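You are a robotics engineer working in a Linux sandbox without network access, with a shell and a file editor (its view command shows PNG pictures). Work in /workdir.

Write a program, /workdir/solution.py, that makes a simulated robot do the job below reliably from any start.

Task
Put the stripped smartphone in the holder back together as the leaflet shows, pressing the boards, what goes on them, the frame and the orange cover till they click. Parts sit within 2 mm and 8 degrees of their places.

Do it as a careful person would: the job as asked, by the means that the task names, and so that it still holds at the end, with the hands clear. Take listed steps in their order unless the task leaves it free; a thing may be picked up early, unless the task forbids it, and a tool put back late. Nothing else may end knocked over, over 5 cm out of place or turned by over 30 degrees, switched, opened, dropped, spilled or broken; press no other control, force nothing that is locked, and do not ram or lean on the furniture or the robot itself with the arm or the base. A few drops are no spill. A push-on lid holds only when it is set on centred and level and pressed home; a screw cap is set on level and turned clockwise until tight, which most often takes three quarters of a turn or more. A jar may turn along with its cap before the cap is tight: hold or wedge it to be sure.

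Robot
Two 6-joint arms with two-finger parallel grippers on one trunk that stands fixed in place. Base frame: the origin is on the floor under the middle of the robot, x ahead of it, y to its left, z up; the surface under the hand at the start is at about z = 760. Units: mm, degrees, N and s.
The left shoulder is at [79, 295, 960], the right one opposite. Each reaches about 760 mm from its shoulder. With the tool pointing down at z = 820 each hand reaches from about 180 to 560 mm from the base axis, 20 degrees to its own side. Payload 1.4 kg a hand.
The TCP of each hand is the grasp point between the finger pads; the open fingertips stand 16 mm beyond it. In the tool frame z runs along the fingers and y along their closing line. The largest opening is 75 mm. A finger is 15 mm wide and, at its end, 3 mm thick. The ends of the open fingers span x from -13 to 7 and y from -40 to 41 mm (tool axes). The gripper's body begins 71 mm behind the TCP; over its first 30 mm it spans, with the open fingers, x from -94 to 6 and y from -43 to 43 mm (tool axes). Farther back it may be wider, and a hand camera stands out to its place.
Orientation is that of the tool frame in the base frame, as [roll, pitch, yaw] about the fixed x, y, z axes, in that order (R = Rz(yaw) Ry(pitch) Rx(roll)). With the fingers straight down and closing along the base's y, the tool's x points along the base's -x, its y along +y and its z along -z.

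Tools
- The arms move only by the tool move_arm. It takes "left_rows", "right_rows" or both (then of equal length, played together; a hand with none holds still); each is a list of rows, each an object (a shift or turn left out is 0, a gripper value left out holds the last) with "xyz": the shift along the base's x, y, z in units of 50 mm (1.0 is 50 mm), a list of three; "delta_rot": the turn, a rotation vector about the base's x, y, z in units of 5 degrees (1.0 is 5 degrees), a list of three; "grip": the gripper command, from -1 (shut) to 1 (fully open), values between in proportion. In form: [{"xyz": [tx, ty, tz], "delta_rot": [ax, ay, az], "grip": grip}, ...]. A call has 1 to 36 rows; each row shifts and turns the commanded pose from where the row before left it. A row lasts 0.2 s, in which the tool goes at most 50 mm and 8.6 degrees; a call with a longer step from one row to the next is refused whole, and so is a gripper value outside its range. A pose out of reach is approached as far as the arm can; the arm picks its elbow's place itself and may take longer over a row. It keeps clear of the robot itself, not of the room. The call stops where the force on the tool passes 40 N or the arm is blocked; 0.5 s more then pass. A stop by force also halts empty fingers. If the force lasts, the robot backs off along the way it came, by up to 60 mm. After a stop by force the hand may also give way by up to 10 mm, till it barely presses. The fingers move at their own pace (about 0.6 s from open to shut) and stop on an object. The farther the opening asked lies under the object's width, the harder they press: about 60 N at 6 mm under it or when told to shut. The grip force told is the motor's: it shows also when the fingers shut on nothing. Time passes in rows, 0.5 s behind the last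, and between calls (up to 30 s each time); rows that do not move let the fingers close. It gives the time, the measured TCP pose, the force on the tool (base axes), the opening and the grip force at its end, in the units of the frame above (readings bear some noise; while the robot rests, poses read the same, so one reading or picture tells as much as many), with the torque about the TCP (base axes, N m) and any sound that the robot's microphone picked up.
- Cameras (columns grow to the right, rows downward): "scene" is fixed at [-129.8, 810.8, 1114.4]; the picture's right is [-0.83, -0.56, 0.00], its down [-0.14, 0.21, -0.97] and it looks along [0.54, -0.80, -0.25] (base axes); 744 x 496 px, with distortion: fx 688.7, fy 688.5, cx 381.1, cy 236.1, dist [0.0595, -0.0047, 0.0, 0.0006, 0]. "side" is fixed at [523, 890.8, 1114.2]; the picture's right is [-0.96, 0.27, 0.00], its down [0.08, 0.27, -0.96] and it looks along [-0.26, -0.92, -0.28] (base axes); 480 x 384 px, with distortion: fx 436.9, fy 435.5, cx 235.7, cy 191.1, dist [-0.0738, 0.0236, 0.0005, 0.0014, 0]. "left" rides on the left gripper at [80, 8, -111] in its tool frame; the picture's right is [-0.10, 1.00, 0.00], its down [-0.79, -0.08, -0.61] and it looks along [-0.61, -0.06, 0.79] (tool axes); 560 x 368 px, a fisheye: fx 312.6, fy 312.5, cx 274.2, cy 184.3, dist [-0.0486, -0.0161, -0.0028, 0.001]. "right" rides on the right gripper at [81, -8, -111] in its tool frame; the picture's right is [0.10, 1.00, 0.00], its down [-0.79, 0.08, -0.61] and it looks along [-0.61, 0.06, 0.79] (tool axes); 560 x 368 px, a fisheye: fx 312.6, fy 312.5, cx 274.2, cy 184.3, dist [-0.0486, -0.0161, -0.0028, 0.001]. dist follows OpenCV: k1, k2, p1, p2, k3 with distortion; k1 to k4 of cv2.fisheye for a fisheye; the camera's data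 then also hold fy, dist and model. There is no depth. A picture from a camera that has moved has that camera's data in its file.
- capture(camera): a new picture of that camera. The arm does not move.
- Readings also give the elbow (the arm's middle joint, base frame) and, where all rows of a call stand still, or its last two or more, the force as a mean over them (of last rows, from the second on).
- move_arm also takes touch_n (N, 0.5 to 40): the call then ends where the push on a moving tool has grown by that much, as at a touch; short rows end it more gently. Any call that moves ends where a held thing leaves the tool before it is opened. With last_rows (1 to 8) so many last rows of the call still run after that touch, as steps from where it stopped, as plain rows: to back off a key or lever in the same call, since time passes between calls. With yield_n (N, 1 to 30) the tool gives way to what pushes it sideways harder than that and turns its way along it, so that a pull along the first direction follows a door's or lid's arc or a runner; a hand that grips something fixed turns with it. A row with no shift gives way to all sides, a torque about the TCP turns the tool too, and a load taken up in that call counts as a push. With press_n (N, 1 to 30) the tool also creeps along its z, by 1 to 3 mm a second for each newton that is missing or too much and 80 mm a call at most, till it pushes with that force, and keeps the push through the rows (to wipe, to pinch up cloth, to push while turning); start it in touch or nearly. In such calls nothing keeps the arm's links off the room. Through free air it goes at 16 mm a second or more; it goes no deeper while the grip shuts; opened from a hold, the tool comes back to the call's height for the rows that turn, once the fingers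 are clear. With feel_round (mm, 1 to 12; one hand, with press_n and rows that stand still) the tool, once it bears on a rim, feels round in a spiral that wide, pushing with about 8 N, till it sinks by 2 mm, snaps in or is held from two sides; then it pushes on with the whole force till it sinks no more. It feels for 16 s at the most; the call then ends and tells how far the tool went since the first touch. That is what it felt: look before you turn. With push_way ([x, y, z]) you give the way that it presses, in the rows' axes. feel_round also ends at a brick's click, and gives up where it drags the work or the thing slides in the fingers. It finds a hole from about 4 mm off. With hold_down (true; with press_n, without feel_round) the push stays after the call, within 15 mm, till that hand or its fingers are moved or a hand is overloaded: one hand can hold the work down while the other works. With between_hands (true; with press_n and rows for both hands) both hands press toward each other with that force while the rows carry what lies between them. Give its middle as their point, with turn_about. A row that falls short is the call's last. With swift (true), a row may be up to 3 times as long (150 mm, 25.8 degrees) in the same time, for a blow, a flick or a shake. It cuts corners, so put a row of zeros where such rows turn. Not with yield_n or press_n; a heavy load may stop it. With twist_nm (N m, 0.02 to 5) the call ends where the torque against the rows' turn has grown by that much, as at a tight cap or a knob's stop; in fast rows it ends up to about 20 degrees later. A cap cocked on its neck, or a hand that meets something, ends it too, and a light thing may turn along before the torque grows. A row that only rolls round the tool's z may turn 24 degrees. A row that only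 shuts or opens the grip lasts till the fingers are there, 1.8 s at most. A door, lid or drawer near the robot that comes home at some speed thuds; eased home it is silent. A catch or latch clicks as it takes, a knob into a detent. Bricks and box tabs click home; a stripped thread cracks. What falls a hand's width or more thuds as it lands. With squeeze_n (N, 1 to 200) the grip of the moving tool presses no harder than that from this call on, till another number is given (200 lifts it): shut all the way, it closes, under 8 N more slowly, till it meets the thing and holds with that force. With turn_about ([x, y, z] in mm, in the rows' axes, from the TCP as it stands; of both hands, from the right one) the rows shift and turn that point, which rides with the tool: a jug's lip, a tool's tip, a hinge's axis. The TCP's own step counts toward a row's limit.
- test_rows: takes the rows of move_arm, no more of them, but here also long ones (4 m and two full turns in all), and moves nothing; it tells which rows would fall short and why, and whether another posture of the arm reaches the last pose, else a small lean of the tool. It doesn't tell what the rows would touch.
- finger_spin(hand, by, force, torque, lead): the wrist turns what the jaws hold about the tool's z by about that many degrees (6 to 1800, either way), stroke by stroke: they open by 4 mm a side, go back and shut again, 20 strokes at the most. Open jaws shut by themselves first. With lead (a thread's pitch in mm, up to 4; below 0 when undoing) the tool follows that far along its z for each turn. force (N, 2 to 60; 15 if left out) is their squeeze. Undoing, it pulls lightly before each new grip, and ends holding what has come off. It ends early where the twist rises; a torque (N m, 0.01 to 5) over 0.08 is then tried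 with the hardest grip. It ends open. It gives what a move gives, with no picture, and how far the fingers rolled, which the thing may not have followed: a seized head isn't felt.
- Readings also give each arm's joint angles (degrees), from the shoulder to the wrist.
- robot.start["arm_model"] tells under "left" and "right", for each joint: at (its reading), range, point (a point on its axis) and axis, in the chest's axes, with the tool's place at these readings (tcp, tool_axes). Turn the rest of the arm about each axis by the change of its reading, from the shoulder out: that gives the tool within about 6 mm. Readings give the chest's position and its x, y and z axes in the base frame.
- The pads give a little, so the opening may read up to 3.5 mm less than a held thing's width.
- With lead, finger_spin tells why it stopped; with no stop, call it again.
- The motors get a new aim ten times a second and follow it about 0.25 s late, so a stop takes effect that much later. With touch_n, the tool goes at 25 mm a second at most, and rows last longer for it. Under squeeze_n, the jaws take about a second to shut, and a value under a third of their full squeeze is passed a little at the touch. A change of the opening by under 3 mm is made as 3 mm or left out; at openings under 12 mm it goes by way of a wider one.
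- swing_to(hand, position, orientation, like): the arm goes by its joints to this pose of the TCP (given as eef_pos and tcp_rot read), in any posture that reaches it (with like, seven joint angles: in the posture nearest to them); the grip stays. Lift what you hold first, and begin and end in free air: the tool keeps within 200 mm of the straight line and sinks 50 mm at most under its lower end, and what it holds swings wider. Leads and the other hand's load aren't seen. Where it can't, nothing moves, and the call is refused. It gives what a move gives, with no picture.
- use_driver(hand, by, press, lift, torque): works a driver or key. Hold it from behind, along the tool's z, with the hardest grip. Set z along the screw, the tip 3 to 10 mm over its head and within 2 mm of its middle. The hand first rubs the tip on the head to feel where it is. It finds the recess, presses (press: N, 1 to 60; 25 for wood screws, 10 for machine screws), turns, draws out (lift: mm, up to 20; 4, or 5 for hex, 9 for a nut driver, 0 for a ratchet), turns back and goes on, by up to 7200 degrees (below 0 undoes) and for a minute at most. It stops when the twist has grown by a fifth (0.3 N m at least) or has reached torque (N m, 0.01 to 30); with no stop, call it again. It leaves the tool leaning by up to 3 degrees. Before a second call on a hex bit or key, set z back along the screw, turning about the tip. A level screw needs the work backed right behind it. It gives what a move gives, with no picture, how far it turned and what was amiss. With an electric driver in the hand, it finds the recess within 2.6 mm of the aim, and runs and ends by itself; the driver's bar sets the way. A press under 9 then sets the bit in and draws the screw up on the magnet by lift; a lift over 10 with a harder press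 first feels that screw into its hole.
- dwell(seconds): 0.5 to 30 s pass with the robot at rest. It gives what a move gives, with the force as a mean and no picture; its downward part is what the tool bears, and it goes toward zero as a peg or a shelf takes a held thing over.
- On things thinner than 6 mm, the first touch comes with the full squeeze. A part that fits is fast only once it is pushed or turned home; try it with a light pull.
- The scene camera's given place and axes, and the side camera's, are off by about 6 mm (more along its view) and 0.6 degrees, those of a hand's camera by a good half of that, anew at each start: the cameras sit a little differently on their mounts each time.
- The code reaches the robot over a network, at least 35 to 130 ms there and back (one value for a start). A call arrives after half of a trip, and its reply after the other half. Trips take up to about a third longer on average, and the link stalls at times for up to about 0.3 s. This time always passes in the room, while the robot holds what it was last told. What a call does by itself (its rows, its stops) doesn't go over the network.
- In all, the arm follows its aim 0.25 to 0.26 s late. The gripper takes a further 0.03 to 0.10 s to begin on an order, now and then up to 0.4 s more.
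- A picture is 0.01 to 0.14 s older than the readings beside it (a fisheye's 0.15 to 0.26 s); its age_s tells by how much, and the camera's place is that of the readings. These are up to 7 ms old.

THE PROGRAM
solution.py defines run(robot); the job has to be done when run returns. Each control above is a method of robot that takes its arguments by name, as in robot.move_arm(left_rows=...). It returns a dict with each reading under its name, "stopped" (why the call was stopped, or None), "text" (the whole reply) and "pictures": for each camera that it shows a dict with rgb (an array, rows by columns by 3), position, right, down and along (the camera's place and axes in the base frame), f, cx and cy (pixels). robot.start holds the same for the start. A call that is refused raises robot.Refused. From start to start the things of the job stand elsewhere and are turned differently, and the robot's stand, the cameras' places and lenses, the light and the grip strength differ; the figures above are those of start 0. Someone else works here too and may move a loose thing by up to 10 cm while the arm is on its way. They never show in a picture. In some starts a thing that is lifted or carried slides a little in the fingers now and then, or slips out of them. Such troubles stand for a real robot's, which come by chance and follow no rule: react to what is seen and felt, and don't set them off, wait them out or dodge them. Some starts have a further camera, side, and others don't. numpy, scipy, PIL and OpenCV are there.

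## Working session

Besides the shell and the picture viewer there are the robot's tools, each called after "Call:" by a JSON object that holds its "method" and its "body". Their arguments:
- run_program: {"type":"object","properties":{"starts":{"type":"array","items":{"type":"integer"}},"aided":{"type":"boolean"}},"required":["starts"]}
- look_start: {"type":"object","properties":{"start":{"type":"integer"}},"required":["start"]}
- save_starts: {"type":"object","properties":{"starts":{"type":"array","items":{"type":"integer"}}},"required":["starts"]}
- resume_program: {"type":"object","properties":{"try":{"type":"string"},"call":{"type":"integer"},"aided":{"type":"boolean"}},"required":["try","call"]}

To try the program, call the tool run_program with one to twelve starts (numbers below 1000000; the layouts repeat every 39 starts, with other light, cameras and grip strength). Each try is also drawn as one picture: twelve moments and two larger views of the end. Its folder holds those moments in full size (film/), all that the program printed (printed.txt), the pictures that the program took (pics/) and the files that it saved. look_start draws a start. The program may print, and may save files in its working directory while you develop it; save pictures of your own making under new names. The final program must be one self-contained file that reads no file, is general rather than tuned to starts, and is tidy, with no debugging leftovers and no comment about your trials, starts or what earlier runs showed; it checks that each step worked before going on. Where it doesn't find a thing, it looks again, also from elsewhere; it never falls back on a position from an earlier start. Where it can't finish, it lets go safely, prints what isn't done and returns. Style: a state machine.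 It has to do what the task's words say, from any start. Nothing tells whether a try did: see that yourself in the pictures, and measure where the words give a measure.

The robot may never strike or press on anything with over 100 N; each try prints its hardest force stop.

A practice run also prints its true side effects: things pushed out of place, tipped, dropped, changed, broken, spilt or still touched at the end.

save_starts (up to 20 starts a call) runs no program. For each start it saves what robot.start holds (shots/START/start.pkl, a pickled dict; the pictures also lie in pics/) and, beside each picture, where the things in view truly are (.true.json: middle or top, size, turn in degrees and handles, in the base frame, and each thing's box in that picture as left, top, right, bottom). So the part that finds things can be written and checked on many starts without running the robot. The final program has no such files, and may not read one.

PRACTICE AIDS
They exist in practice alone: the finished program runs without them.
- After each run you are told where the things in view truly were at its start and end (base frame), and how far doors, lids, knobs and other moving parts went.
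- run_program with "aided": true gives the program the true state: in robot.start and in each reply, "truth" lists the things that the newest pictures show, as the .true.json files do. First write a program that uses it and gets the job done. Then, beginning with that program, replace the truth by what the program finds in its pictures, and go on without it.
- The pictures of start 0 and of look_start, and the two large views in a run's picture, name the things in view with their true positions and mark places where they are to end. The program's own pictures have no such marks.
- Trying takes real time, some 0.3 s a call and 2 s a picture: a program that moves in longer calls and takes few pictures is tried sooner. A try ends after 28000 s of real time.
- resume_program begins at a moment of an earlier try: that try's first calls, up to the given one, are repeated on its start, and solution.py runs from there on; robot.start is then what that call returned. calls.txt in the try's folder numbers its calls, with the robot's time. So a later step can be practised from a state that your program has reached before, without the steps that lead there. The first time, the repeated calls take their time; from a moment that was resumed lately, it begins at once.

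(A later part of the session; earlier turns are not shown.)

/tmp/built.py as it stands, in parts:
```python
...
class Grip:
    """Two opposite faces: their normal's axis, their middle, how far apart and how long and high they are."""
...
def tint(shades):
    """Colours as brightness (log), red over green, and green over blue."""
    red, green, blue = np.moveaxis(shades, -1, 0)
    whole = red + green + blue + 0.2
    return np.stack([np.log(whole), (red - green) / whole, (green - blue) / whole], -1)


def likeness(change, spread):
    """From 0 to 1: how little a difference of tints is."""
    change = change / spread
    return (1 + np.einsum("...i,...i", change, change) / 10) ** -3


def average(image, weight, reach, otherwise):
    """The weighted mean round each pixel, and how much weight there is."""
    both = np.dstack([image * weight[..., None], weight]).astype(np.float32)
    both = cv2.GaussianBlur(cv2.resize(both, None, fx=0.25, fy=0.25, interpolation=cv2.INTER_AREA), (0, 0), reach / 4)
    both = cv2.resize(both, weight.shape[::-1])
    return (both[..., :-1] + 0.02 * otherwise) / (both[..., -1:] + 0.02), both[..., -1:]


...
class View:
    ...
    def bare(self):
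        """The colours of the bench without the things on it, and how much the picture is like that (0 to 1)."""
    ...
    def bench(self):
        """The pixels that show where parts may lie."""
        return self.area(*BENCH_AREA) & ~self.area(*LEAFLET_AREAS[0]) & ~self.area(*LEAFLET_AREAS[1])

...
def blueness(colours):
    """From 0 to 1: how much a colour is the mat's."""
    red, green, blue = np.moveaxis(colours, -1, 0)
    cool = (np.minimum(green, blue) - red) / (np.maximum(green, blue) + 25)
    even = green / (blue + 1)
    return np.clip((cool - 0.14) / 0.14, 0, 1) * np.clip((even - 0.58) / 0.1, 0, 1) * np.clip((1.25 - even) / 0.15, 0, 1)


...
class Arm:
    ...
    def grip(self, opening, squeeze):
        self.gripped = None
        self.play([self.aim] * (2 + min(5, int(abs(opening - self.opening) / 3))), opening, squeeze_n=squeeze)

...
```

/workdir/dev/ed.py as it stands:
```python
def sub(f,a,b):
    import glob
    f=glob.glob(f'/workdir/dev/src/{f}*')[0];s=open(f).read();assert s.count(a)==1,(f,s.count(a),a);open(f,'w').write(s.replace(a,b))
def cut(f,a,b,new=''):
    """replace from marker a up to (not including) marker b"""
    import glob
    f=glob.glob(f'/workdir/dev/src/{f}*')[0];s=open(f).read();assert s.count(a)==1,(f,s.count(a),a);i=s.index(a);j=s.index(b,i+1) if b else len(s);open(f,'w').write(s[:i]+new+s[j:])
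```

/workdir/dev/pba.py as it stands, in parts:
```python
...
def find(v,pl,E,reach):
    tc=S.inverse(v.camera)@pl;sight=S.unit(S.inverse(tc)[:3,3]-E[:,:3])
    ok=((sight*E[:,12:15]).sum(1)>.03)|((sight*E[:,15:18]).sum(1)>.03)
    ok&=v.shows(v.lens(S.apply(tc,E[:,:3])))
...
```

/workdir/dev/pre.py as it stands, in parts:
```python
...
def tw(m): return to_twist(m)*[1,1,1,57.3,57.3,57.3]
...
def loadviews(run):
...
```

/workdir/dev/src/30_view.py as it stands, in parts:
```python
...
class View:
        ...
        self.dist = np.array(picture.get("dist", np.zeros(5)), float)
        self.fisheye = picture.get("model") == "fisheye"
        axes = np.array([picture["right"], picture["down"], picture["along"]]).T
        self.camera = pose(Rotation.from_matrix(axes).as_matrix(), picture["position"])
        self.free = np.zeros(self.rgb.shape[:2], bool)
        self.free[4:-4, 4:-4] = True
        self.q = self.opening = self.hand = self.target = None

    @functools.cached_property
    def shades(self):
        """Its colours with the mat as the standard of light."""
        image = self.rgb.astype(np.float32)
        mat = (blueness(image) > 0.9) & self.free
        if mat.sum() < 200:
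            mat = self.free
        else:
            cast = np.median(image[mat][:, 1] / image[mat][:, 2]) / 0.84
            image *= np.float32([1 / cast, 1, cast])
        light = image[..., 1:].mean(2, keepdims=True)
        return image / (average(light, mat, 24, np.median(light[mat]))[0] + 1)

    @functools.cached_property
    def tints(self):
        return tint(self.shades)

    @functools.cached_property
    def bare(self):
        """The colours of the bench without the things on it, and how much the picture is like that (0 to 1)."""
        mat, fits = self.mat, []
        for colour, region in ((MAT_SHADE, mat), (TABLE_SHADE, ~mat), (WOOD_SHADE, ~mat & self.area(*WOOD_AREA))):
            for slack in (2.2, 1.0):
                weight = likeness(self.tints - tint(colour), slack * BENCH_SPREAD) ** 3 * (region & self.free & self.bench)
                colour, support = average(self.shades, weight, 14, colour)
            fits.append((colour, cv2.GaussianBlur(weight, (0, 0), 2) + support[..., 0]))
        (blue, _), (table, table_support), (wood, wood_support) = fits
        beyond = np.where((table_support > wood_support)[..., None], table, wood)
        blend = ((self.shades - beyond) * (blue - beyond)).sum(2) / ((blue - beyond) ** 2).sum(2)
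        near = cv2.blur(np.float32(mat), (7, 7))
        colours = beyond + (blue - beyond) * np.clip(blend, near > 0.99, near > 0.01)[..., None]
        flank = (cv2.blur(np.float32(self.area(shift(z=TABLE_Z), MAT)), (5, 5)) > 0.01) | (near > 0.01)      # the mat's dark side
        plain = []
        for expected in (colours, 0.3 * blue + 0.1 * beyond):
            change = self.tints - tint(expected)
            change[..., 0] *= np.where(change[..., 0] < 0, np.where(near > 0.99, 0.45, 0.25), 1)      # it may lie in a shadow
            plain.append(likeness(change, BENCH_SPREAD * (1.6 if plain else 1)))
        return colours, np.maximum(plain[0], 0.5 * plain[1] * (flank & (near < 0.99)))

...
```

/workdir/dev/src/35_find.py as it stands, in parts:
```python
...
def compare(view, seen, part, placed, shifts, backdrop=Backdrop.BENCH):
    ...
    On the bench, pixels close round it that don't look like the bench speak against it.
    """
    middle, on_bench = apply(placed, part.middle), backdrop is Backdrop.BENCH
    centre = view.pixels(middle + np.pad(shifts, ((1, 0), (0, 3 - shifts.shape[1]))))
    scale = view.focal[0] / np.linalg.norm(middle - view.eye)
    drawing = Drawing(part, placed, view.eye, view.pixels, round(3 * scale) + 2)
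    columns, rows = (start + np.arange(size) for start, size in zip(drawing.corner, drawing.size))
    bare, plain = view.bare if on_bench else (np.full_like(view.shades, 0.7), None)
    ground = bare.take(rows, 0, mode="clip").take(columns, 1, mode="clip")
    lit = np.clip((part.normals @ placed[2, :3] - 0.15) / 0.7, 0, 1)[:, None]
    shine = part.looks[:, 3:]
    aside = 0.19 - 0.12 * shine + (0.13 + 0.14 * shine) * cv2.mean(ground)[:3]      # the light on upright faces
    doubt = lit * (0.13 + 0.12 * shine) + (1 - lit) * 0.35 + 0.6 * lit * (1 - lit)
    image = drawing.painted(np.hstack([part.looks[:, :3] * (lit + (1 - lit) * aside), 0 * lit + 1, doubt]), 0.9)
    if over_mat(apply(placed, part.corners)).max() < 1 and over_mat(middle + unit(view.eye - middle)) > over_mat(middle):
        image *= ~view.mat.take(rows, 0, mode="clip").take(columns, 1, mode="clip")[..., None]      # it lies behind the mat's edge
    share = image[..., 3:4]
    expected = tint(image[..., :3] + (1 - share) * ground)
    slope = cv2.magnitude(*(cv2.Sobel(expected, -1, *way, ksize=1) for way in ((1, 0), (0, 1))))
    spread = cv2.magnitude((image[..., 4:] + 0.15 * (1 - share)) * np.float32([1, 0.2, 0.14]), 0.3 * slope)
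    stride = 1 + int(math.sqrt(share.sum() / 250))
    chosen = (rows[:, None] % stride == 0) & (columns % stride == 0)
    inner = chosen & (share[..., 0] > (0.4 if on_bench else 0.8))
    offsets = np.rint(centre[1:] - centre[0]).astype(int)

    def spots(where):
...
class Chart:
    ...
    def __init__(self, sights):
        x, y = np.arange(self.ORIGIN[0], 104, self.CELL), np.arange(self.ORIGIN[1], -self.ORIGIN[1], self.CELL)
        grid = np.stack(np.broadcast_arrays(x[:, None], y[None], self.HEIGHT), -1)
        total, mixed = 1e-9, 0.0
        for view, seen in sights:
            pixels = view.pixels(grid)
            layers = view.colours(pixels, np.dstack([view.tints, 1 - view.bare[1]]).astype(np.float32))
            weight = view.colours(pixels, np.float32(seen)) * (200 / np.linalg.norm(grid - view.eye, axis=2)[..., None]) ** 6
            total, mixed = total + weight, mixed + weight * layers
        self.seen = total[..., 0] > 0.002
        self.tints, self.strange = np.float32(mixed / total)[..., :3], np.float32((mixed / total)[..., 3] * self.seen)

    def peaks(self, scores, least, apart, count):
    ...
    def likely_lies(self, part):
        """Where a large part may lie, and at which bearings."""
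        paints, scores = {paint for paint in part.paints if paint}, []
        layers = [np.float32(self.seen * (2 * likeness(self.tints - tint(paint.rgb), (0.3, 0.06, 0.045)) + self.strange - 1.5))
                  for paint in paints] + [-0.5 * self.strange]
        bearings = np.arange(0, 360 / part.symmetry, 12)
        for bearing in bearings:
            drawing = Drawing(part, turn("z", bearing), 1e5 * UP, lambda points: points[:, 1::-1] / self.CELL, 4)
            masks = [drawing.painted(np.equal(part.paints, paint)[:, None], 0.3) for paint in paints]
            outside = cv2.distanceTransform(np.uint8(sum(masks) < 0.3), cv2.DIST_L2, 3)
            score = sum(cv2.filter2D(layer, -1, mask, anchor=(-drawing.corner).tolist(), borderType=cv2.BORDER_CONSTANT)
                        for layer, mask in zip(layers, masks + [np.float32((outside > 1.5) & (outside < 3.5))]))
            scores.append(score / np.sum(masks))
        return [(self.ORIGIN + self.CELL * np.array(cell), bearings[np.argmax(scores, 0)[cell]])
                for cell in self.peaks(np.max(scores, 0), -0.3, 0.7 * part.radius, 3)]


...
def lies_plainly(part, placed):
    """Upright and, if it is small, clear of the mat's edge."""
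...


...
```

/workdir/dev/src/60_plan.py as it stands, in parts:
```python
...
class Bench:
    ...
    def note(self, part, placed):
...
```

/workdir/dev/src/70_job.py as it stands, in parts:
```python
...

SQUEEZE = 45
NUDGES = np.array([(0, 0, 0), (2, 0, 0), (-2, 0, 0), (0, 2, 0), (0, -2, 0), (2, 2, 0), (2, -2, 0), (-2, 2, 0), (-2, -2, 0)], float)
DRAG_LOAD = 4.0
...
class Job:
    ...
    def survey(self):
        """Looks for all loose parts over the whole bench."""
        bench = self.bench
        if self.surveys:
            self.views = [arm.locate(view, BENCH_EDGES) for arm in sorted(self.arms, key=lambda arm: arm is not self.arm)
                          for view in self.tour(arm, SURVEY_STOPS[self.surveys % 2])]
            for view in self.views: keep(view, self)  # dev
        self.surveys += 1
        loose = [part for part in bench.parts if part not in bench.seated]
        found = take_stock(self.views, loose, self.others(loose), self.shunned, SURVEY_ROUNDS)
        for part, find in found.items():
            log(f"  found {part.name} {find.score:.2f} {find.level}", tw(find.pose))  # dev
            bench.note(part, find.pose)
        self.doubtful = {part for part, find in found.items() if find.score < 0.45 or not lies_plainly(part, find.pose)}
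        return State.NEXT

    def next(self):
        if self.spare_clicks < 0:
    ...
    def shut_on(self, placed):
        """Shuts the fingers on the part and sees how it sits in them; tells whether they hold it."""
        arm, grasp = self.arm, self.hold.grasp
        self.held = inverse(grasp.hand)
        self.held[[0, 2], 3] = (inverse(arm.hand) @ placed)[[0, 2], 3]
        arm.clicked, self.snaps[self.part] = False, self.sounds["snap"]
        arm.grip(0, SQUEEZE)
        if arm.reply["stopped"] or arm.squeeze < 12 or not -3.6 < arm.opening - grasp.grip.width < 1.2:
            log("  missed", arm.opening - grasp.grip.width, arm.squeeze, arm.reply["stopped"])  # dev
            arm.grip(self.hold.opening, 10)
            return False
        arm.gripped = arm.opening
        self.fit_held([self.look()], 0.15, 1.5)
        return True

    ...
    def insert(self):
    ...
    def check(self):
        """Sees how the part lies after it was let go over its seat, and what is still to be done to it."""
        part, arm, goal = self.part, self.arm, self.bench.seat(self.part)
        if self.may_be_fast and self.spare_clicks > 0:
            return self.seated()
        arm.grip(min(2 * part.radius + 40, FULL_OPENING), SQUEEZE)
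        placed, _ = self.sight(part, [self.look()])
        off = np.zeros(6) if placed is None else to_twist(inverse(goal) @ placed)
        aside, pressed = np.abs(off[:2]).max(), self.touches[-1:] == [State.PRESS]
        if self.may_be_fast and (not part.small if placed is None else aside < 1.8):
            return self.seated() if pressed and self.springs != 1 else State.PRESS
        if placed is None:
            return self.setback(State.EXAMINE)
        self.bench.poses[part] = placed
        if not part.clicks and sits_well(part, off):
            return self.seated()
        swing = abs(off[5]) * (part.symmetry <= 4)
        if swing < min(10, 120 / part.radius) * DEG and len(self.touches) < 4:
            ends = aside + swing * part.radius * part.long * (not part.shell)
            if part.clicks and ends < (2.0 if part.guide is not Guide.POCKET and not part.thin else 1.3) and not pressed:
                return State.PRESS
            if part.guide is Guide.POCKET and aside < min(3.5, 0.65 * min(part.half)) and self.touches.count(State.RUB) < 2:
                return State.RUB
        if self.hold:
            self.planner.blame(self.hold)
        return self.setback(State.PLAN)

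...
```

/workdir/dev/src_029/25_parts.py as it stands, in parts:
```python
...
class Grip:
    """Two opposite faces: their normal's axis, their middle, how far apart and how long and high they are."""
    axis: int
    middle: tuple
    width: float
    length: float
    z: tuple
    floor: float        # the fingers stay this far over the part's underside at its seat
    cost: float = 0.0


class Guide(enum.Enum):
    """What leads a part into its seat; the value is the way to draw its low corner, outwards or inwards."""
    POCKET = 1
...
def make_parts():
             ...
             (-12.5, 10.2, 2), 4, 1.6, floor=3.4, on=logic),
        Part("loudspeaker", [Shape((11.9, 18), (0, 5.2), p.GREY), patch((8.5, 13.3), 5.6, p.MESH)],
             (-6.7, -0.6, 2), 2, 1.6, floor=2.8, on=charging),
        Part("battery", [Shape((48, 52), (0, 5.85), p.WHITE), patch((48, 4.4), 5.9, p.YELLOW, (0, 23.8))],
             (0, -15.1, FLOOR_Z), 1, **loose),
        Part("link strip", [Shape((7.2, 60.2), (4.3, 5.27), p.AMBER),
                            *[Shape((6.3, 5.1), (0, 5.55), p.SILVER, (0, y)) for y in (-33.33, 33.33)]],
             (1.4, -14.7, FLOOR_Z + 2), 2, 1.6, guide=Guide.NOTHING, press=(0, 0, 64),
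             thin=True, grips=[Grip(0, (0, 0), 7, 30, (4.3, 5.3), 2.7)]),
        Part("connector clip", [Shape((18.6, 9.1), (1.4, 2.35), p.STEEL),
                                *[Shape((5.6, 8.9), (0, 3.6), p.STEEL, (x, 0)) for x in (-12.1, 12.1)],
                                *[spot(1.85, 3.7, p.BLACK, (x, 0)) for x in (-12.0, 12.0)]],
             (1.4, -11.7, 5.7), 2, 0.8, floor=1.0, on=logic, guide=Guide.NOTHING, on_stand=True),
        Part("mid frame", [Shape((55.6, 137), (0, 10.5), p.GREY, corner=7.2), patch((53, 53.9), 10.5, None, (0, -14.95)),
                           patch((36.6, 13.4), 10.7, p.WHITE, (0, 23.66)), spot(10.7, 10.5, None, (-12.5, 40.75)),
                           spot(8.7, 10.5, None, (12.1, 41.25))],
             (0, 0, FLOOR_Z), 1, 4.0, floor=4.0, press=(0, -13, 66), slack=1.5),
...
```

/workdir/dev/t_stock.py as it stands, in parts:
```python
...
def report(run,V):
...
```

```bash
cd /workdir/dev; cat src/40_arm.py; cat aid.py pre.py t_stock.py
```

```text
# ---------------------------------------------------------------- an arm

class Trouble(Exception):
    """A step that didn't go as planned."""


class Dropped(Trouble):
    """The part has left the fingers."""


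class Blocked(Trouble):
    """The hand has met something, or takes its own firm push for that; it has eased off."""


class Chain:
    """An arm's joints as its motors reckon them, in the base frame."""

    def __init__(self, start, name):
        model = start["arm_model"][name]
        chest = pose(np.array(start["chest axes"]).T, start["chest position"])
        self.used = [i for i, (low, high) in enumerate(model["range"]) if high > low]
        self.zero = np.array(model["at"])[self.used] * DEG
        self.limits = np.array(model["range"])[self.used].T * DEG
        self.points = apply(chest, model["point"])[self.used]
        self.axes = unit(np.array(model["axis"]) @ chest[:3, :3].T)[self.used]
        self.tool = chest @ pose(np.array(model["tool_axes"]).T, model["tcp"])
        self.tool[:3, :3] = Rotation.from_matrix(self.tool[:3, :3]).as_matrix()

    def forward(self, q):
        """The tool's pose and its Jacobian."""
        rotation, place, axes, points = np.eye(3), np.zeros(3), [], []
        for axis, point, angle in zip(self.axes, self.points, q - self.zero):
            axes.append(rotation @ axis)
            points.append(rotation @ point + place)
            rotation = rotation @ spin(axis, angle)
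            place = points[-1] - rotation @ point
        tool = pose(rotation, place) @ self.tool
        a, r = np.array(axes).T, (tool[:3, 3] - np.array(points)).T
        return tool, np.array([a[1] * r[2] - a[2] * r[1], a[2] * r[0] - a[0] * r[2], a[0] * r[1] - a[1] * r[0], *a])

    def guess(self, goal):
        """Rough joint angles for a pose; None where the arm is too short for it."""
        upper, fore = np.linalg.norm(np.diff(self.points[1:4], axis=0), axis=1)
        shoulder = self.points[1] - self.points[0]
        x, y, z = apply(goal, WRIST) - self.points[0]
        bearing = math.atan2(y, x)
        pitch = math.atan2(goal[0, 2] * math.cos(bearing) + goal[1, 2] * math.sin(bearing), -goal[2, 2])
        out = math.hypot(x, y) - math.hypot(*shoulder[:2]) - WRIST_LINK * math.sin(pitch)
        up = z - shoulder[2] + WRIST_LINK * math.cos(pitch)
        span = math.hypot(out, up)
        if span > upper + fore + 2:
            return None
        bend = max(0.25, 2 * math.acos(min(1.0, span / (upper + fore))))
        raised = math.atan2(out, up) - bend / 2
        roll = (math.atan2(-goal[0, 1], goal[1, 1]) - bearing + math.pi) % (2 * math.pi) - math.pi
        return np.array([bearing * self.axes[0, 2], raised, bend + 0.25, math.pi - pitch - raised - bend - 0.25,
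                         math.pi / 2, roll * self.axes[5, 2]])

    def solve(self, goal, q, margin=0.0):
        """Joint angles for a pose, sought from q on; None where it is out of reach."""
        weights, last = np.array([1, 1, 1, 200, 200, 200.0]), math.inf
        for count in range(60):
            tool, jacobian = self.forward(q)
            miss = miss_between(tool, goal) * weights
            size = np.linalg.norm(miss)
            if size < 0.01:
                return q
            if count > 8 and size > 0.97 * last:
                break
            a, last = jacobian * weights[:, None], size
            change = np.linalg.solve(a.T @ a + np.eye(6) * (0.1 + 5 * size), a.T @ miss)
            q = np.clip(q + change * min(1, 0.5 / np.abs(change).max()), self.limits[0] + margin, self.limits[1] - margin)
        return None


class Arm:
    """One arm with its hand and camera. Poses are those of the true hand, in the mat frame.

    A Kalman filter learns from each picture of the bench how the true hand differs from the
    readings: the base's pose, joint offsets, sag, the tool's seat and the joints' passing play.
    """

    BASE, OFFSET, SAG, SEAT, PLAY = slice(0, 6), slice(6, 12), slice(12, 15), slice(15, 21), slice(21, 27)
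    PLAY_SPREAD = np.array([0.16, 0.1, 0.12, 0.24, 0.2, 0.2]) * DEG
    KICK = np.array([0.3, 1.2, 0.7, 0.3, 0.3, 0.6]) * DEG       # a passing push of the aim that overcomes friction
    LEAST = np.array([0.03, 0.04, 0.08, 0.08, 0.08, 0.2]) * DEG     # smaller steps aren't worth a kick
    STIFFNESS = np.array([80, 80, 80, 10, 10, 10.0]) * 1000     # N mm a radian
    FLEX = 0.07     # the share of a load by which the links bend
    MOST_LAG = 118.0        # the robot takes an aim that stays farther off for a blocked arm

    def __init__(self, robot, name, sounds):
        self.robot, self.name, self.sounds = robot, name, sounds
        self.side = 1 if name == "left" else -1
        self.chain = Chain(robot.start, name)
        self.gripped = None     # the opening at which the fingers hold a part
        self.clicked = False
        self.read(robot.start)
        self.aim = self.q.copy()
        self.mount = inverse(self.reading) @ View(robot.start["pictures"][name]).camera
        self.base = np.eye(4)
        self.state = np.zeros(27)
        self.state[[4, 7]] = -0.8 * DEG, 0.65 * DEG
        self.spread = np.diag(np.concatenate([
            [20, 30, 5, 0.5 * DEG, 0.5 * DEG, 3 * DEG], np.array([1, 1, 1.5, 2.5, 2.5, 2.5]) * DEG,
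            np.full(3, 0.7 * DEG), [0.5, 0.5, 0.5, 0.25 * DEG, 0.25 * DEG, 0.25 * DEG], self.PLAY_SPREAD]) ** 2)
        self.seen_at = self.q.copy()
        self.kick = self.KICK.copy()
        self.load = np.zeros(6)     # the part of the aim that makes the hand press
        self.rest = self.chain.solve(hand_pose((270, 340 * self.side, 1000), 10 * self.side), self.q)

    # -- where the hand is

    def read(self, reply):
        self.reply = reply
        angles = Rotation.from_euler("xyz", reply[self.name + "_tcp_rot"], degrees=True)
        self.reading = pose(angles.as_matrix(), reply[self.name + "_eef_pos"])
        joints = np.array(reply[self.name + "_joint angles"])[self.chain.used] * DEG
        tool, jacobian = self.chain.forward(joints)
        weights = np.repeat([1 / 0.04, 1 / (0.035 * DEG)], 3)
        slopes = jacobian * weights[:, None]
        self.q = joints + np.linalg.solve(slopes.T @ slopes + np.eye(6) / (0.05 * DEG) ** 2,
                                          slopes.T @ (weights * miss_between(tool, self.reading)))
        self.force = np.array(reply.get(self.name + "_mean force", reply[self.name + "_force"]))
        self.opening, self.squeeze = reply[self.name + "_width"], reply[self.name + "_grasp_force"]
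        heard = str(reply.get("heard"))
        self.sounds.update(snap=heard.count("snap"), pop=heard.count("pop"))
        if "snap" in heard or "pop" in heard:
            self.clicked = heard.rfind("snap") > heard.rfind("pop")

    def slack(self, q, state):
        """True joint angles less the read ones."""
        slack = state[self.OFFSET] + state[self.PLAY]
        slack[1:4] += state[self.SAG] * [math.sin(q[1]) + math.sin(q[1] + q[2]) - 1.5,
                                        math.sin(q[1] + q[2]) - 0.8, math.cos(q[1] + q[2] + q[3]) + 0.9]
        return slack

    def hand_at(self, q, state=None):
        state = self.state if state is None else state
        tool = self.chain.forward(q + self.slack(q, state))[0]
        return from_twist(state[self.BASE]) @ self.base @ tool @ from_twist(state[self.SEAT])

    @property
    def hand(self):
        return self.hand_at(self.q)

    @property
    def shoulder(self):
        return apply(self.base, self.chain.points[0])

    def joints_for(self, hand, near=None, margin=2.0):
        """The readings at which the true hand has this pose, or None."""
        tool = inverse(from_twist(self.state[self.BASE]) @ self.base) @ hand @ inverse(from_twist(self.state[self.SEAT]))
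        guess = self.chain.guess(tool)
        q = None if guess is None else self.chain.solve(tool, guess if near is None else near, -4 * DEG)
        if q is None:
            return None
        q = q - self.slack(q, self.state)
        low, high = self.chain.limits
        return q if np.all(q > low + margin * DEG) and np.all(q < high - margin * DEG) else None

    def capture(self):
        """A picture from the hand's camera, with the readings that belong to it."""
        view = View(self.robot.capture(camera=self.name)["pictures"][self.name])
        view.q, view.opening = self.q, self.opening
        return view

    def inside(self, view):
        """A view as one of the hand's own frame, for looking at what the fingers hold."""
        view = copy.copy(view)
        view.camera = self.mount
        view.hide_hand(self.mount, 1)
        return view

    def locate(self, view, edges, cargo=()):
        """Finds the bench in a picture, learns from it, and gives the view its true camera pose."""
        if self.load.any():     # a hand that presses is bent, and teaches nothing
            known = self.state.copy(), self.spread.copy(), self.seen_at, self.load
            self.load = np.zeros(6)
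            self.spread[self.PLAY, self.PLAY] += np.diag((2 * self.PLAY_SPREAD) ** 2)
            self.locate(view, edges, cargo)
            self.state, self.spread, self.seen_at, self.load = known
            return view
        kept = np.ones(27)
        kept[self.PLAY] = 0.9 * np.exp(-np.abs(view.q - self.seen_at) / (1.5 * DEG))
        self.state, self.spread, self.seen_at = self.state * kept, self.spread * np.outer(kept, kept), view.q
        self.spread[self.PLAY, self.PLAY] += np.diag((1 - kept[self.PLAY] ** 2) * self.PLAY_SPREAD ** 2)
        hand = self.hand_at(view.q)
        view.camera = hand @ self.mount
        view.hide_hand(self.mount, 3, cargo)
        slopes = np.array([to_twist(hand @ inverse(self.hand_at(view.q, self.state + nudge))) / 1e-4
                           for nudge in 1e-4 * np.eye(27)]).T
        information = np.linalg.inv(slopes @ self.spread @ slopes.T)
        fit = fit_edges([(view, edges)], np.eye(4), information, (6, 4, 2.5, 1.5))
        if fit.share < 0.5 or np.trace(np.linalg.inv(information)[:3, :3]) > 10 ** 2:
            tries = [fit_edges([(view, edges)], guess, information, (10, 7, 4, 2.5, 1.5), np.eye(4))
                     for guess in find_bench(view)]
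            fit = max([fit] + tries, key=lambda f: f.matched)
        view.fit = fit      # dev
        if fit.matched > 40 and fit.share > 0.3:
            gain = self.spread @ slopes.T @ information
            self.state = self.state + gain @ to_twist(fit.pose)
            self.spread = self.spread - gain @ (np.linalg.inv(information) - np.linalg.inv(fit.information)) @ gain.T
            self.spread = (self.spread + self.spread.T) / 2
            view.camera = inverse(fit.pose) @ view.camera
            left = inverse(self.hand_at(view.q)) @ view.camera @ inverse(self.mount)
            self.state[self.SEAT] = to_twist(from_twist(self.state[self.SEAT]) @ left)
        view.hand = view.camera @ inverse(self.mount)
        return view

    def find_mount(self, views):
        """Learns from the fingers' outlines how the camera truly sits on the hand."""
        for view in views:
            view.camera = np.eye(4)
        sights = [(view, moved(finger_edges(view.opening), inverse(self.mount))) for view in views]
        tries = [fit_edges(sights, shift(x, y), certainty((2, 2, 4), 0.2), (8, 5, 3, 2, 1.5), np.eye(4))
                 for x in (-3, 0, 3) for y in (-3, 0, 3)]
        fit = max(tries, key=lambda f: f.matched)
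        self.mount = self.mount @ inverse(fit.pose)
        return fit

    # -- room

    def clearance(self, hand, opening=FULL_OPENING):
        """How far the hand's body keeps from the bench, the leaflet and the robot's stand."""
        hull = apply(hand, HAND_HULL)
        near_holder = np.all(np.abs(hull[:, :2]) < np.array(HOLDER[:2]) + 30, axis=1)
        gaps = [(hull[:, 2] - np.where(near_holder, 32, 11)).min()]
        hull = np.vstack([hull, apply(hand, finger_corners(opening, 1)), apply(hand, finger_corners(opening, -1))])
        aside = np.maximum(LEAFLET_SPAN[0] - hull[:, 1], hull[:, 1] - LEAFLET_SPAN[1]) - 25
        gaps.append(np.maximum((hull - LEAFLET_FOOT) @ LEAFLET_NORMAL, aside).min())
        return min(*gaps, self.from_stand(hull))

    def from_stand(self, points):
        """How far points keep from the robot's stand and shoulders."""
        points = apply(inverse(self.base), points)
        return min(np.maximum(points[:, 0] - STAND_FRONT, points[:, 2] - STAND_TOP).min() - 10,
                   np.linalg.norm(np.abs(points[:, :2]) - np.abs(self.chain.points[0, :2]), axis=1).min() - PILLAR)

    def reach(self, hand, opening=FULL_OPENING, near=None):
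        """Joint angles for a pose that leaves the hand room, or None."""
        return self.joints_for(hand, near) if self.clearance(hand, opening) > 3 else None

    def above(self, q):
        """Postures that lead from this one up to the travelling height."""
        hand, postures = self.hand_at(q), []
        inward = unit((self.shoulder - hand[:3, 3]) * [1, 1, 0])
        while hand[2, 3] < TRAVEL_Z - 1:
            rise = min(TRAVEL_Z - hand[2, 3], 25.0)
            for draw in (0, 0.3, 0.7, 1.5):
                higher = shift(*(rise * (UP + draw * inward))) @ hand
                found = self.joints_for(higher, postures[-1] if postures else q, 0.5)
                if found is not None and found[2] > min(q[2], 14 * DEG) - DEG:
                    break
            else:
                break
            hand = higher
            postures.append(found)
        return postures

    def passable(self, start, end):
        ends = [self.hand_at(start), self.hand_at(end)]
        hands = [self.hand_at(start + (end - start) * part) for part in np.linspace(0, 1, 14)[1:-1]]
        return (min(map(self.clearance, hands)) > min(15, *(self.clearance(hand) - 3 for hand in ends))
                and min(hand[2, 3] for hand in hands) > min(TRAVEL_Z, *(hand[2, 3] for hand in ends)) - 8)

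    def route(self, end):
        """Postures that lead to a goal over everything on the bench."""
        out, back = [self.aim] + self.above(self.aim), [end] + self.above(end)
        ways = [[]]
        for part in (0.3, 0.6, 1.0):
            ways.append([q + part * (self.rest - q) * [0, 1, 1, 1, 1, 0] for q in (out[-1], back[-1])])
        for way in ways:
            stops = [out[-1]] + way + [back[-1]]
            if all(self.passable(a, b) for a, b in zip(stops, stops[1:])):
                break
        return out[1:] + way + back[::-1]

    # -- moving

    def rows(self, path):
        tools = [self.chain.forward(q)[0] for q in [self.aim, *path]]
        return [{"xyz": ((b[:3, 3] - a[:3, 3]) / 50).tolist(),
                 "delta_rot": (to_vector(b[:3, :3] @ a[:3, :3].T) / (5 * DEG)).tolist()}
                for a, b in zip(tools, tools[1:])]

    def play(self, path, opening=None, **options):
        """Sends joint angles as rows."""
        rows = self.rows(path)
        if opening is not None:
            rows[0]["grip"] = float(np.clip(2 * opening / FULL_OPENING - 1, -1, 1))
        for chunk in np.array_split(rows, math.ceil(len(rows) / 36)):
            self.read(self.robot.move_arm(**{self.name + "_rows": list(chunk)}, **options))
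            if self.reply["stopped"]:
                self.aim, self.load = self.q.copy(), np.zeros(6)
            if self.gripped and (self.opening < self.gripped - 2.5 or self.squeeze < 8 or "left the tool" in str(self.reply["stopped"])):
                self.aim, self.gripped = self.q.copy(), None
                raise Dropped("the part slipped out of the fingers")
            if self.reply["stopped"]:
                return False
        self.aim = np.array(path[-1])
        return True

    def ramp(self, stops, speed=35.0, start=None):
        """Joint angles from the aim through these postures, in steps that a row can make."""
        path = []
        for start, end in zip([self.aim if start is None else start] + stops, stops):
            knots = [self.chain.forward(start + (end - start) * part)[0] for part in np.linspace(0, 1, 7)]
            steps = np.array([apart(a, b) for a, b in zip(knots, knots[1:])])
            count = max(1, math.ceil(6.3 * (steps / (speed, min(7.5, speed))).max()))
            path += [start + (end - start) * i / count for i in range(1, count + 1)]
        return path

    def travel(self, end, opening=None):
        """Goes to a posture through free air."""
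        if end is None:
            raise Trouble(f"the {self.name} arm doesn't reach that far")
        for _ in range(3):
            path = self.ramp(self.route(end))
            way = np.sign(end - ([self.aim] + path)[max(len(path) - 3, 0)])
            went = self.play(path + [end + 0.7 * way * self.kick, end], opening)
            if went and np.all(np.array(apart(self.hand, self.hand_at(end))) < (14, 3)):
                return
            self.aim = self.q.copy()
        raise Trouble(f"the {self.name} arm can't get to its goal")

    def slopes(self, point, q):
        """How a point of the hand moves, and the hand turns, with each joint."""
        jacobian = np.kron(np.eye(2), self.base[:3, :3]) @ self.chain.forward(q + self.slack(q, self.state))[1]
        jacobian[:3] += np.cross(jacobian[3:].T, self.hand_at(q)[:3, :3] @ point).T
        return jacobian

    def step(self, stops, speed=12.0, opening=None, first=()):
        """Moves through these postures, with a kick that frees the joints from friction."""
        end = stops[-1]
        change = end - ([self.q] + stops)[-2]
        way = np.sign(change) * (np.abs(change) > self.LEAST)
        path = self.ramp([*first, *(q + way * self.kick for q in self.ramp(stops, speed, self.q))])
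        if not self.play(path + [end, end], opening):
            raise Blocked(f"the {self.name} hand met something")

    def line(self, goal, point=TIP):
        """Postures that carry a point of the hand straight to where it is in a pose."""
        start, stops = self.hand @ shift(*point), [self.q]
        miss = miss_between(start, goal @ shift(*point))
        count = math.ceil(max(np.linalg.norm(miss[:3]) / 12, np.linalg.norm(miss[3:]) / (3 * DEG), 0.1))
        for part in np.arange(1, count + 1) / count:
            there = pose(from_vector(part * miss[3:]) @ start[:3, :3], start[:3, 3] + part * miss[:3])
            stops.append(self.joints_for(there @ shift(*-point), stops[-1], 1.0))
            if stops[-1] is None:
                raise Trouble(f"the {self.name} arm doesn't reach that far")
        return stops[1:]

    def glide(self, goal, point=TIP, speed=12.0, opening=None):
        self.aim = self.q.copy()
        self.step(self.line(goal, point), speed, opening)

    def servo(self, goal, mm, degrees=1.0, point=TIP, tries=10):
        """Brings a point of the hand to where it is in a pose near by; tells whether it got within the tolerance."""
        tolerance = np.concatenate([np.broadcast_to(mm, 3), np.broadcast_to(degrees, 3) * DEG])
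        weights = tolerance[:3].min() / tolerance
        for count in range(tries + 1):
            miss = miss_between(self.hand @ shift(*point), goal @ shift(*point))
            self.aim = self.q.copy()
            self.count = count      # dev
            if np.abs(miss / tolerance).max() < 1 + max(count - tries / 2, 0) / tries:
                return True
            if count == tries:
                return False
            if np.linalg.norm(miss[:3]) > 5 or np.linalg.norm(miss[3:]) > 2.5 * DEG:
                self.glide(goal, point)
                continue
            slopes = self.slopes(point, self.q) * weights[:, None]
            reluctance = np.diag(np.array([0.2, 0.3, 1, 0.6, 1, 0.8]) * (1 if count else 0.3) / DEG) ** 2
            change = np.linalg.solve(slopes.T @ slopes + reluctance, slopes.T @ (weights * miss))
            before = self.q
            self.step([self.aim + change * (0.7 if count else 0.9)])
            made, asked = (self.q - before) * np.sign(change), np.abs(change) > 1.5 * self.LEAST
            self.kick *= np.where(asked & (made < 0.2 * np.abs(change)), 1.08, 1)
            self.kick *= np.where(asked & (made > 1.5 * np.abs(change) + self.LEAST), 0.88, 1)
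            self.kick = np.clip(self.kick, 0.6 * self.KICK, 1.7 * self.KICK)

    def land(self, drop, early, point=TIP):
        """Goes straight down onto what lies this far below, or up to so much higher, and stays lightly on it."""
        self.aim, start = self.q.copy(), apply(self.hand, point)[2]
        self.step(self.line(shift(z=-drop - 3.5) @ self.hand, point), 3.0)
        for _ in range(3):
            if start - apply(self.hand, point)[2] < drop - early:       # friction has held the arm up
                self.play([self.aim + self.line(shift(z=-2) @ self.hand, point)[-1] - self.q] * 2)
        self.load = self.aim - self.q

    def bear(self, forces, point=TIP, stops=None):
        """Presses with these forces in turn at a point of the hand, which meanwhile passes through postures."""
        anchor, path = self.aim - self.load - self.q, []
        for force, q in zip(forces, stops or [self.q] * len(forces)):
            slopes = self.slopes(point, q)
            self.load = slopes[:3].T @ force / self.STIFFNESS
            # a stretched arm digs in, or lifts off, where its shoulder lags behind a sideways move
            dive = abs(slopes[2, 1]) * np.linalg.solve(slopes, [*force[:2], 0, 0, 0, 0])[1]
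            self.load[1] += self.kick[1] * np.sign(dive) * np.clip((abs(dive) - 3) / 6, 0, 0.8)
            path.append(anchor + q + self.load)
        lag = np.linalg.norm(slopes[:3] @ self.load)
        if lag > self.MOST_LAG:
            self.load *= self.MOST_LAG / lag
            path += [path[-1], path[-1], anchor + q + self.load]
        if not self.play(self.ramp(path) + path[-1:]):
            raise Blocked(f"the {self.name} hand met something")

    def ease(self):
        """Stops pressing, all but enough to keep the hand from springing up."""
        goal = self.q + np.clip(self.load, -self.KICK, self.KICK) * [0, 0.6, 0.6, 0, 0, 0] - self.FLEX * self.load
        self.load = np.zeros(6)
        self.play(self.ramp([goal + 0.25 * (self.aim - goal), goal], 7) + [goal])

    def lift(self, rise):
        """Stops pressing and rises, straight or, where the arm is too short for that, towards the shoulder."""
        self.load = np.zeros(6)
        inward = unit((self.shoulder - self.hand[:3, 3]) * [1, 1, 0])
        goals = [shift(*(rise * (UP + draw * inward))) @ self.hand for draw in (0, 0.3, 0.8)]
        goal = next((goal for goal in goals if self.joints_for(goal, self.q, 1.0) is not None), goals[0])
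        with contextlib.suppress(Blocked):
            self.step(self.line(goal), 8, None, self.ramp([self.q]) + [self.q])
        for _ in range(2):
            if self.hand[2, 3] < goal[2, 3] - 0.4 * rise:
                log("  lift short", goal[2, 3] - self.hand[2, 3], rise)  # dev
                self.glide(shift(z=goal[2, 3] - self.hand[2, 3]) @ self.hand, speed=5)

    def grip(self, opening, squeeze):
        self.gripped = None
        self.play([self.aim] * (2 + min(5, int(abs(opening - self.opening) / 3))), opening, squeeze_n=squeeze)

    def park(self):
        if np.abs(self.q - self.rest).max() > 3 * DEG:
            self.travel(self.rest)
"""dev: Job with a chosen subset of parts and true poses in place of the first survey"""
from pre import *
from t_plan import true_pose
import traceback
class Aided(Job):
    only=None;cheat=True;limit=2400;most=6
    @property
    def due(s):
        if s.robot.t>s.limit: return None
        return next((p for p in s.bench.parts if p not in s.bench.seated and p not in s.skipped and (s.only is None or p.name.split()[0] in s.only)),None)
    skipped=()
    def setback(s,then):
        if s.part and s.setbacks[s.part]>=s.most and not s.arm.gripped and 'board' not in s.part.name:
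            P('SKIP',s.part.name);s.skipped+=(s.part,);s.arm.lift(10) if apply(s.arm.hand,TIP)[2]<45 else 0;return State.NEXT
        return Job.setback(s,then)
    def survey(s):
        if s.surveys or not s.cheat: return Job.survey(s)
        s.surveys=1;TR=truth(devrun.startno())
        for p in s.bench.parts:
            q,tilt=true_pose(p,TR)
            if tilt>60: q=resting(p,q@turn('x',90 if tilt<130 else 180),q[:2,3],q[2,3])
            elif tilt>2: q=resting(p,q,q[:2,3],None)
            s.bench.note(p,q)
        s.doubtful={p for p,q in s.bench.poses.items() if q[2,2]<.999};return State.NEXT
def go(robot,cls=None,**kw):
    job=(cls or Aided)(devrun.Rec(robot));job.__dict__.update(kw)
    try: job.run()
    except Exception: P(traceback.format_exc());print('CRASH',traceback.format_exc()[-300:])
    P('END t',job.robot.t,'cpu',time.process_time(),'setbacks',{p and p.name:n for p,n in job.setbacks.items() if n});flush()
class Odd(Aided):
    cheat=False
    def __init__(s,robot):
        Aided.__init__(s,robot);TR=truth(devrun.startno());s.only=[]
        for p in s.bench.parts:
            t=[t for n,t in TR.items() if n.endswith(p.name)][0]
            if t['tilt']>9 or p.small and (over_mat(t['w'])<7 or t['tilt']>2): s.only.append(p.name.split()[0])
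        P('ODD',s.only)
    def insert(s):
        s.skipped+=(s.part,);P('DONE',s.part.name);s.hold=replace(s.hold,laid=None);return State.LAY_DOWN
import sys; sys.path.insert(0,'/workdir/dev')
import devrun,pickle,time
from truth import truth
S=devrun.load(); globals().update({k:v for k,v in S.__dict__.items() if not k.startswith('__')})
np.set_printoptions(precision=2,suppress=True,linewidth=200)
_f={}
def P(*a):
    if 'log' not in _f: _f['log']=open('log.txt','w')
    print(*[round(x,2) if isinstance(x,float) else x for x in a],file=_f['log'],flush=True)
def tw(m): return to_twist(m)*[1,1,1,57.3,57.3,57.3]
OUT=[]
def flush(n=0):
    if 'v' not in _f: _f['v']=open('views2.pkl','wb')
    while len(OUT)>n: v=OUT.pop(0);pickle.dump({k:x for k,x in v.__dict__.items() if k not in('tints','fit','free','bare','shades','mat','bench','usual')}|{'free':np.packbits(v.free),'share':v.fit.share,'matched':v.fit.matched},_f['v'])
    _f['v'].flush()
def keep(v,job):
    v.tag=(job.arm.name,job.part and job.part.name);v.n=getattr(v,'n',job.robot.n);v.held=job.held if job.arm.gripped else None;v.mount=job.arm.mount;OUT.append(v);flush(3)
    if v.fit.share<.45: P('  (bench share',v.fit.share,v.fit.matched,'call',v.n,')')
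S.log,S.keep,S.tw,S.time,S.DEV_CHECK=P,keep,tw,time,False
def loadviews(run):
    f=open(f'/workdir/runs/{run}/views2.pkl','rb');out=[]
    while True:
        try: d=pickle.load(f)
        except EOFError: return out
        v=View.__new__(View);v.__dict__.update({k:x for k,x in d.items() if k not in('mat','bench','bare')});v.free=np.unpackbits(v.free).reshape(v.rgb.shape[:2])>0;out.append(v)
from ds import *
from t_plan import true_pose
def report(run,V):
    TR=truth(lay(run));parts=make_parts();t=time.process_time()
    F=take_stock(V,parts,[HOLDER_CORNERS,KNOB_CORNERS],[],SURVEY_ROUNDS);out=[];sc=[]
    for p in parts:
        q,tilt=true_pose(p,TR);c=tr(run,p)['w']
        if p not in F: out.append(f'MISSING {p.name} {c} tilt {tilt}');sc.append('--');continue
        f=F[p];m=apply(f.pose,p.middle);e=np.linalg.norm((m-c)[:2]);n=360/p.symmetry;dy=(heading(f.pose)-heading(q)+n/2)%n-n/2;ft=np.degrees(np.arccos(min(1,f.pose[2,2])));sc.append(f'{f.score*100:.0f}')
        if e>4 or (abs(dy)>16 and p.symmetry<12 and tilt<50) or abs(ft-tilt)>9 or abs(m[2]-c[2])>3.5 or f.score<.25 or tilt>15: out.append(f'{"WRONG "+str(m.round()) if e>8 else ""}{p.name} {c} e {e:.1f} dz {m[2]-c[2]:.1f} dy {dy:.0f} tilt {ft:.0f}/{tilt} sc {f.score:.2f}')
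    print(run,len(V),f'cpu {time.process_time()-t:.0f}',' '.join(sc),end='');print('',*out,sep='\n    ',flush=True)
if __name__=='__main__':
    S.DEBUG='-d' in sys.argv
    for pat in sys.argv[1:]:
      for run in runs(pat): report(run,views(run))
```

```bash
cd /workdir/dev; cat > /tmp/e.py <<'EOF'
import sys; sys.path.insert(0,'/workdir/dev')
from ed import *
sub('25','''    cost: float = 0.0


class Guide''','''    cost: float = 0.0
    squeeze: float = 45.0


class Guide''')
sub('25','grips=[Grip(0, (0, 0), 7, 30, (4.3, 5.3), 2.7)]','grips=[Grip(0, (0, 0), 7, 30, (4.3, 5.3), 1.8, squeeze=20)]')
sub('70','arm.grip(0, SQUEEZE)','arm.grip(0, grasp.grip.squeeze)')
sub('70','arm.grip(min(2 * part.radius + 40, FULL_OPENING), SQUEEZE)','arm.grip(min(2 * part.radius + 40, FULL_OPENING), 45)')
sub('70','SQUEEZE = 45\n','')
cut('30','''    @functools.cached_property
    def shades(self):''','''    @functools.cached_property
    def tints(self):''','''    @functools.cached_property
    def ceiling(self):
        """The brightest colour that each pixel can show, with the mat as the standard of light."""
        image, balance = self.rgb.astype(np.float32), np.ones(3, np.float32)
        mat = (blueness(image) > 0.9) & self.free
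        if mat.sum() < 200:
            mat = self.free
        else:
            for channel, ratio in ((1, 2.3), (2, 1.19)):        # an overexposed mat is restored from its red
                shown = image[..., channel]
                image[..., channel] = np.where(shown > 247, np.maximum(shown, ratio * image[..., channel - 1]), shown)
            balance = (np.median(image[mat][:, 1] / image[mat][:, 2]) / 0.84) ** np.float32([-1, 0, 1])
        light = (image * balance)[..., 1:].mean(2, keepdims=True)
        return np.float32(255 * balance / (average(light, mat, 24, np.median(light[mat]))[0] + 1))

    @functools.cached_property
    def shades(self):
        return self.rgb * self.ceiling / 255

''')
sub('30','''            for slack in (2.2, 1.0):
                weight''','''            colour = np.minimum(colour, self.ceiling)
            for slack in (2.2, 1.0):
                weight''')
sub('35','''    ground = bare.take(rows, 0, mode="clip").take(columns, 1, mode="clip")
''','''    ground, ceiling, mat = (layer.take(rows, 0, mode="clip").take(columns, 1, mode="clip") for layer in (bare, view.ceiling, view.mat))
''')
sub('35','''image *= ~view.mat.take(rows, 0, mode="clip").take(columns, 1, mode="clip")[..., None]      # it''','''image *= ~mat[..., None]      # it''')
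sub('35','''expected = tint(image[..., :3] + (1 - share) * ground)''','''expected = tint(np.minimum(image[..., :3] + (1 - share) * ground, ceiling))''')
sub('35','''np.dstack([view.tints, 1 - view.bare[1]])''','''np.dstack([view.tints, view.ceiling, 1 - view.bare[1]])''')
sub('35','''        self.tints, self.strange = np.float32(mixed / total)[..., :3], np.float32((mixed / total)[..., 3] * self.seen)
''','''        mixed = np.float32(mixed / total)
        self.tints, self.ceiling, self.strange = mixed[..., :3], mixed[..., 3:6], mixed[..., 6] * self.seen
''')
sub('35','''        layers = [np.float32(self.seen * (2 * likeness(self.tints - tint(paint.rgb), (0.3, 0.06, 0.045)) + self.strange - 1.5))
                  for paint in paints] + [-0.5 * self.strange]
''','''        likes = [likeness(self.tints - tint(np.minimum(paint.rgb, self.ceiling)), (0.3, 0.06, 0.045)) for paint in paints]
        layers = [np.float32(self.seen * (2 * like + self.strange - 1.5)) for like in likes] + [-0.5 * self.strange]
''')
sub('70','''            log(f"  found {part.name} {find.score:.2f} {find.level}", tw(find.pose))  # dev
            bench.note(part, find.pose)
        self.doubtful = {part for part, find in found.items() if find.score < 0.45 or not lies_plainly(part, find.pose)}
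''','''            log(f"  found {part.name} {find.score:.2f} {find.level}", tw(find.pose))  # dev
            sure = find.score >= 0.45 and lies_plainly(part, find.pose)
            if sure or part in self.doubtful or part not in bench.poses:
                bench.note(part, find.pose)
                (self.doubtful.discard if sure else self.doubtful.add)(part)
''')
EOF
cp -r src /tmp/src_before; python /tmp/e.py; sed -i "s/'shades','mat'/'shades','ceiling','mat'/" pre.py; cat ed.py ds.py; grep -n "shades" src/*; nproc
```

```text
def sub(f,a,b):
    import glob
    f=glob.glob(f'/workdir/dev/src/{f}*')[0];s=open(f).read();assert s.count(a)==1,(f,s.count(a),a);open(f,'w').write(s.replace(a,b))
def cut(f,a,b,new=''):
    """replace from marker a up to (not including) marker b"""
    import glob
    f=glob.glob(f'/workdir/dev/src/{f}*')[0];s=open(f).read();assert s.count(a)==1,(f,s.count(a),a);i=s.index(a);j=s.index(b,i+1) if b else len(s);open(f,'w').write(s[:i]+new+s[j:])
from pre import *
import glob
from t_plan import true_pose
def runs(pat='*'): return [f[5:-4] for f in sorted(glob.glob(f'data/{pat}.pkl'))]
def views(run):
    out=[]
    for d in pickle.load(open(f'/workdir/dev/data/{run}.pkl','rb')):
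        v=View.__new__(View);v.__dict__.update(d);out.append(v)
    return out
def lay(run): return int(run.split('start')[1])%39
def tr(run,part): return [t for n,t in truth(lay(run)).items() if n.endswith(part.name)][0]
def crop(v,c,half=22,k=3,gain=1.2):
    c=v.pixels(np.array(c,float));M=np.array([[k,0,k*(half-c[0])],[0,k,k*(half-c[1])]],float)
    return np.clip(cv2.warpAffine(v.rgb,M,(2*half*k,)*2,flags=cv2.INTER_CUBIC)*gain,0,255).astype(np.uint8)[::-1,::-1].copy()
def best(V,c,n=3):
    c=np.array(c,float);ring=c+np.array([[x,y,0] for x in(-8,8) for y in(-8,8)])
    return sorted([v for v in V if v.shows(v.pixels(ring)).all()],key=lambda v:np.linalg.norm(v.eye-c))[:n]
src/30_view.py:9:def tint(shades):
src/30_view.py:11:    red, green, blue = np.moveaxis(shades, -1, 0)
src/30_view.py:71:    def shades(self):
src/30_view.py:76:        return tint(self.shades)
src/30_view.py:86:                colour, support = average(self.shades, weight, 14, colour)
src/30_view.py:90:        blend = ((self.shades - beyond) * (blue - beyond)).sum(2) / ((blue - beyond) ** 2).sum(2)
src/35_find.py:52:    bare, plain = view.bare if on_bench else (np.full_like(view.shades, 0.7), None)
src/35_find.py:77:    if backdrop is Backdrop.PHONE:      # the hand shades the phone, and the phone shines
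2
```

```bash
cd /workdir/dev; ls data | tr '\n' ' '; cat > t_st2.py <<'EOF'
from t_stock import *
for run in sys.argv[1:]:
    V=loadviews(run);V=[v for v in V if v.tag[1] is None][:12]
    for v in V:
        for k in ('shades','ceiling'): v.__dict__.pop(k,None)
    report(run,V)
EOF
(python t_st2.py 029_start186 029_start167 029_start180 > /tmp/o1 2>&1 &  python t_st2.py $(cd ../runs; ls -d *_start5 *_start15 | tail -3) > /tmp/o2 2>&1; wait); cat /tmp/o1 /tmp/o2
```

```text
018_start32.pkl 020_start10.pkl 020_start28.pkl 020_start32.pkl 020_start4.pkl 020_start8.pkl 021_start1.pkl 021_start10.pkl 021_start28.pkl 021_start30.pkl 021_start32.pkl 021_start4.pkl 021_start8.pkl 022_start43.pkl 022_start49.pkl 023_start40.pkl 023_start44.pkl 023_start46.pkl 023_start47.pkl 023_start48.pkl 023_start49.pkl 023_start55.pkl 023_start60.pkl 023_start62.pkl 023_start64.pkl 023_start67.pkl 023_start74.pkl 024_start1.pkl 024_start10.pkl 024_start13.pkl 024_start17.pkl 024_start23.pkl 024_start25.pkl 024_start27.pkl 024_start28.pkl 024_start4.pkl 024_start5.pkl 024_start8.pkl 024_start9.pkl 025_start1.pkl 025_start17.pkl 025_start27.pkl 025_start4.pkl 025_start5.pkl 025_start9.pkl 026_start11.pkl 026_start12.pkl 026_start14.pkl 026_start15.pkl 026_start18.pkl 026_start19.pkl 026_start20.pkl 026_start24.pkl 026_start26.pkl 026_start29.pkl 026_start3.pkl 026_start38.pkl 029_start186 10 cpu 36 110 53 95 76 86 74 127 104 38 51 93 160 79 109 124 164
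    selfie camera [ 35. 203.   3.] e 1.0 dz -0.5 dy 26 tilt 0/0 sc 0.53
029_start167 11 cpu 32 81 82 100 91 86 74 147 83 4 45 107 158 101 114 133 129
    wide camera [-204.  211.   -1.] e 1.4 dz 0.0 dy -3 tilt 90/90 sc 0.04
029_start180 12 cpu 38 81 62 84 23 87 80 147 74 63 70 97 169 58 126 149 154
    WRONG [-153.  156.    3.]headphone module [  6. 341.  -2.] e 244.1 dz 4.9 dy -72 tilt 180/90 sc 0.81
    WRONG [  9. 343.  -3.]vibration motor [ 45. 136.   3.] e 210.6 dz -6.5 dy -12 tilt 0/0 sc 0.23
    WRONG [-124.  133.    3.]link strip [-130.  138.    3.] e 8.2 dz -0.2 dy -0 tilt 0/0 sc 0.58
024_start5 12 cpu 35 83 76 67 70 89 78 138 85 59 73 119 173 103 119 143 164
025_start5 12 cpu 33 82 77 70 70 89 78 139 88 59 70 120 174 103 121 143 161
026_start15 12 cpu 36 92 80 91 41 90 77 143 72 56 43 95 181 86 125 143 163
    vibration motor [-193. -178.   -1.] e 0.9 dz -0.1 dy -2 tilt 90/90 sc 0.41
```

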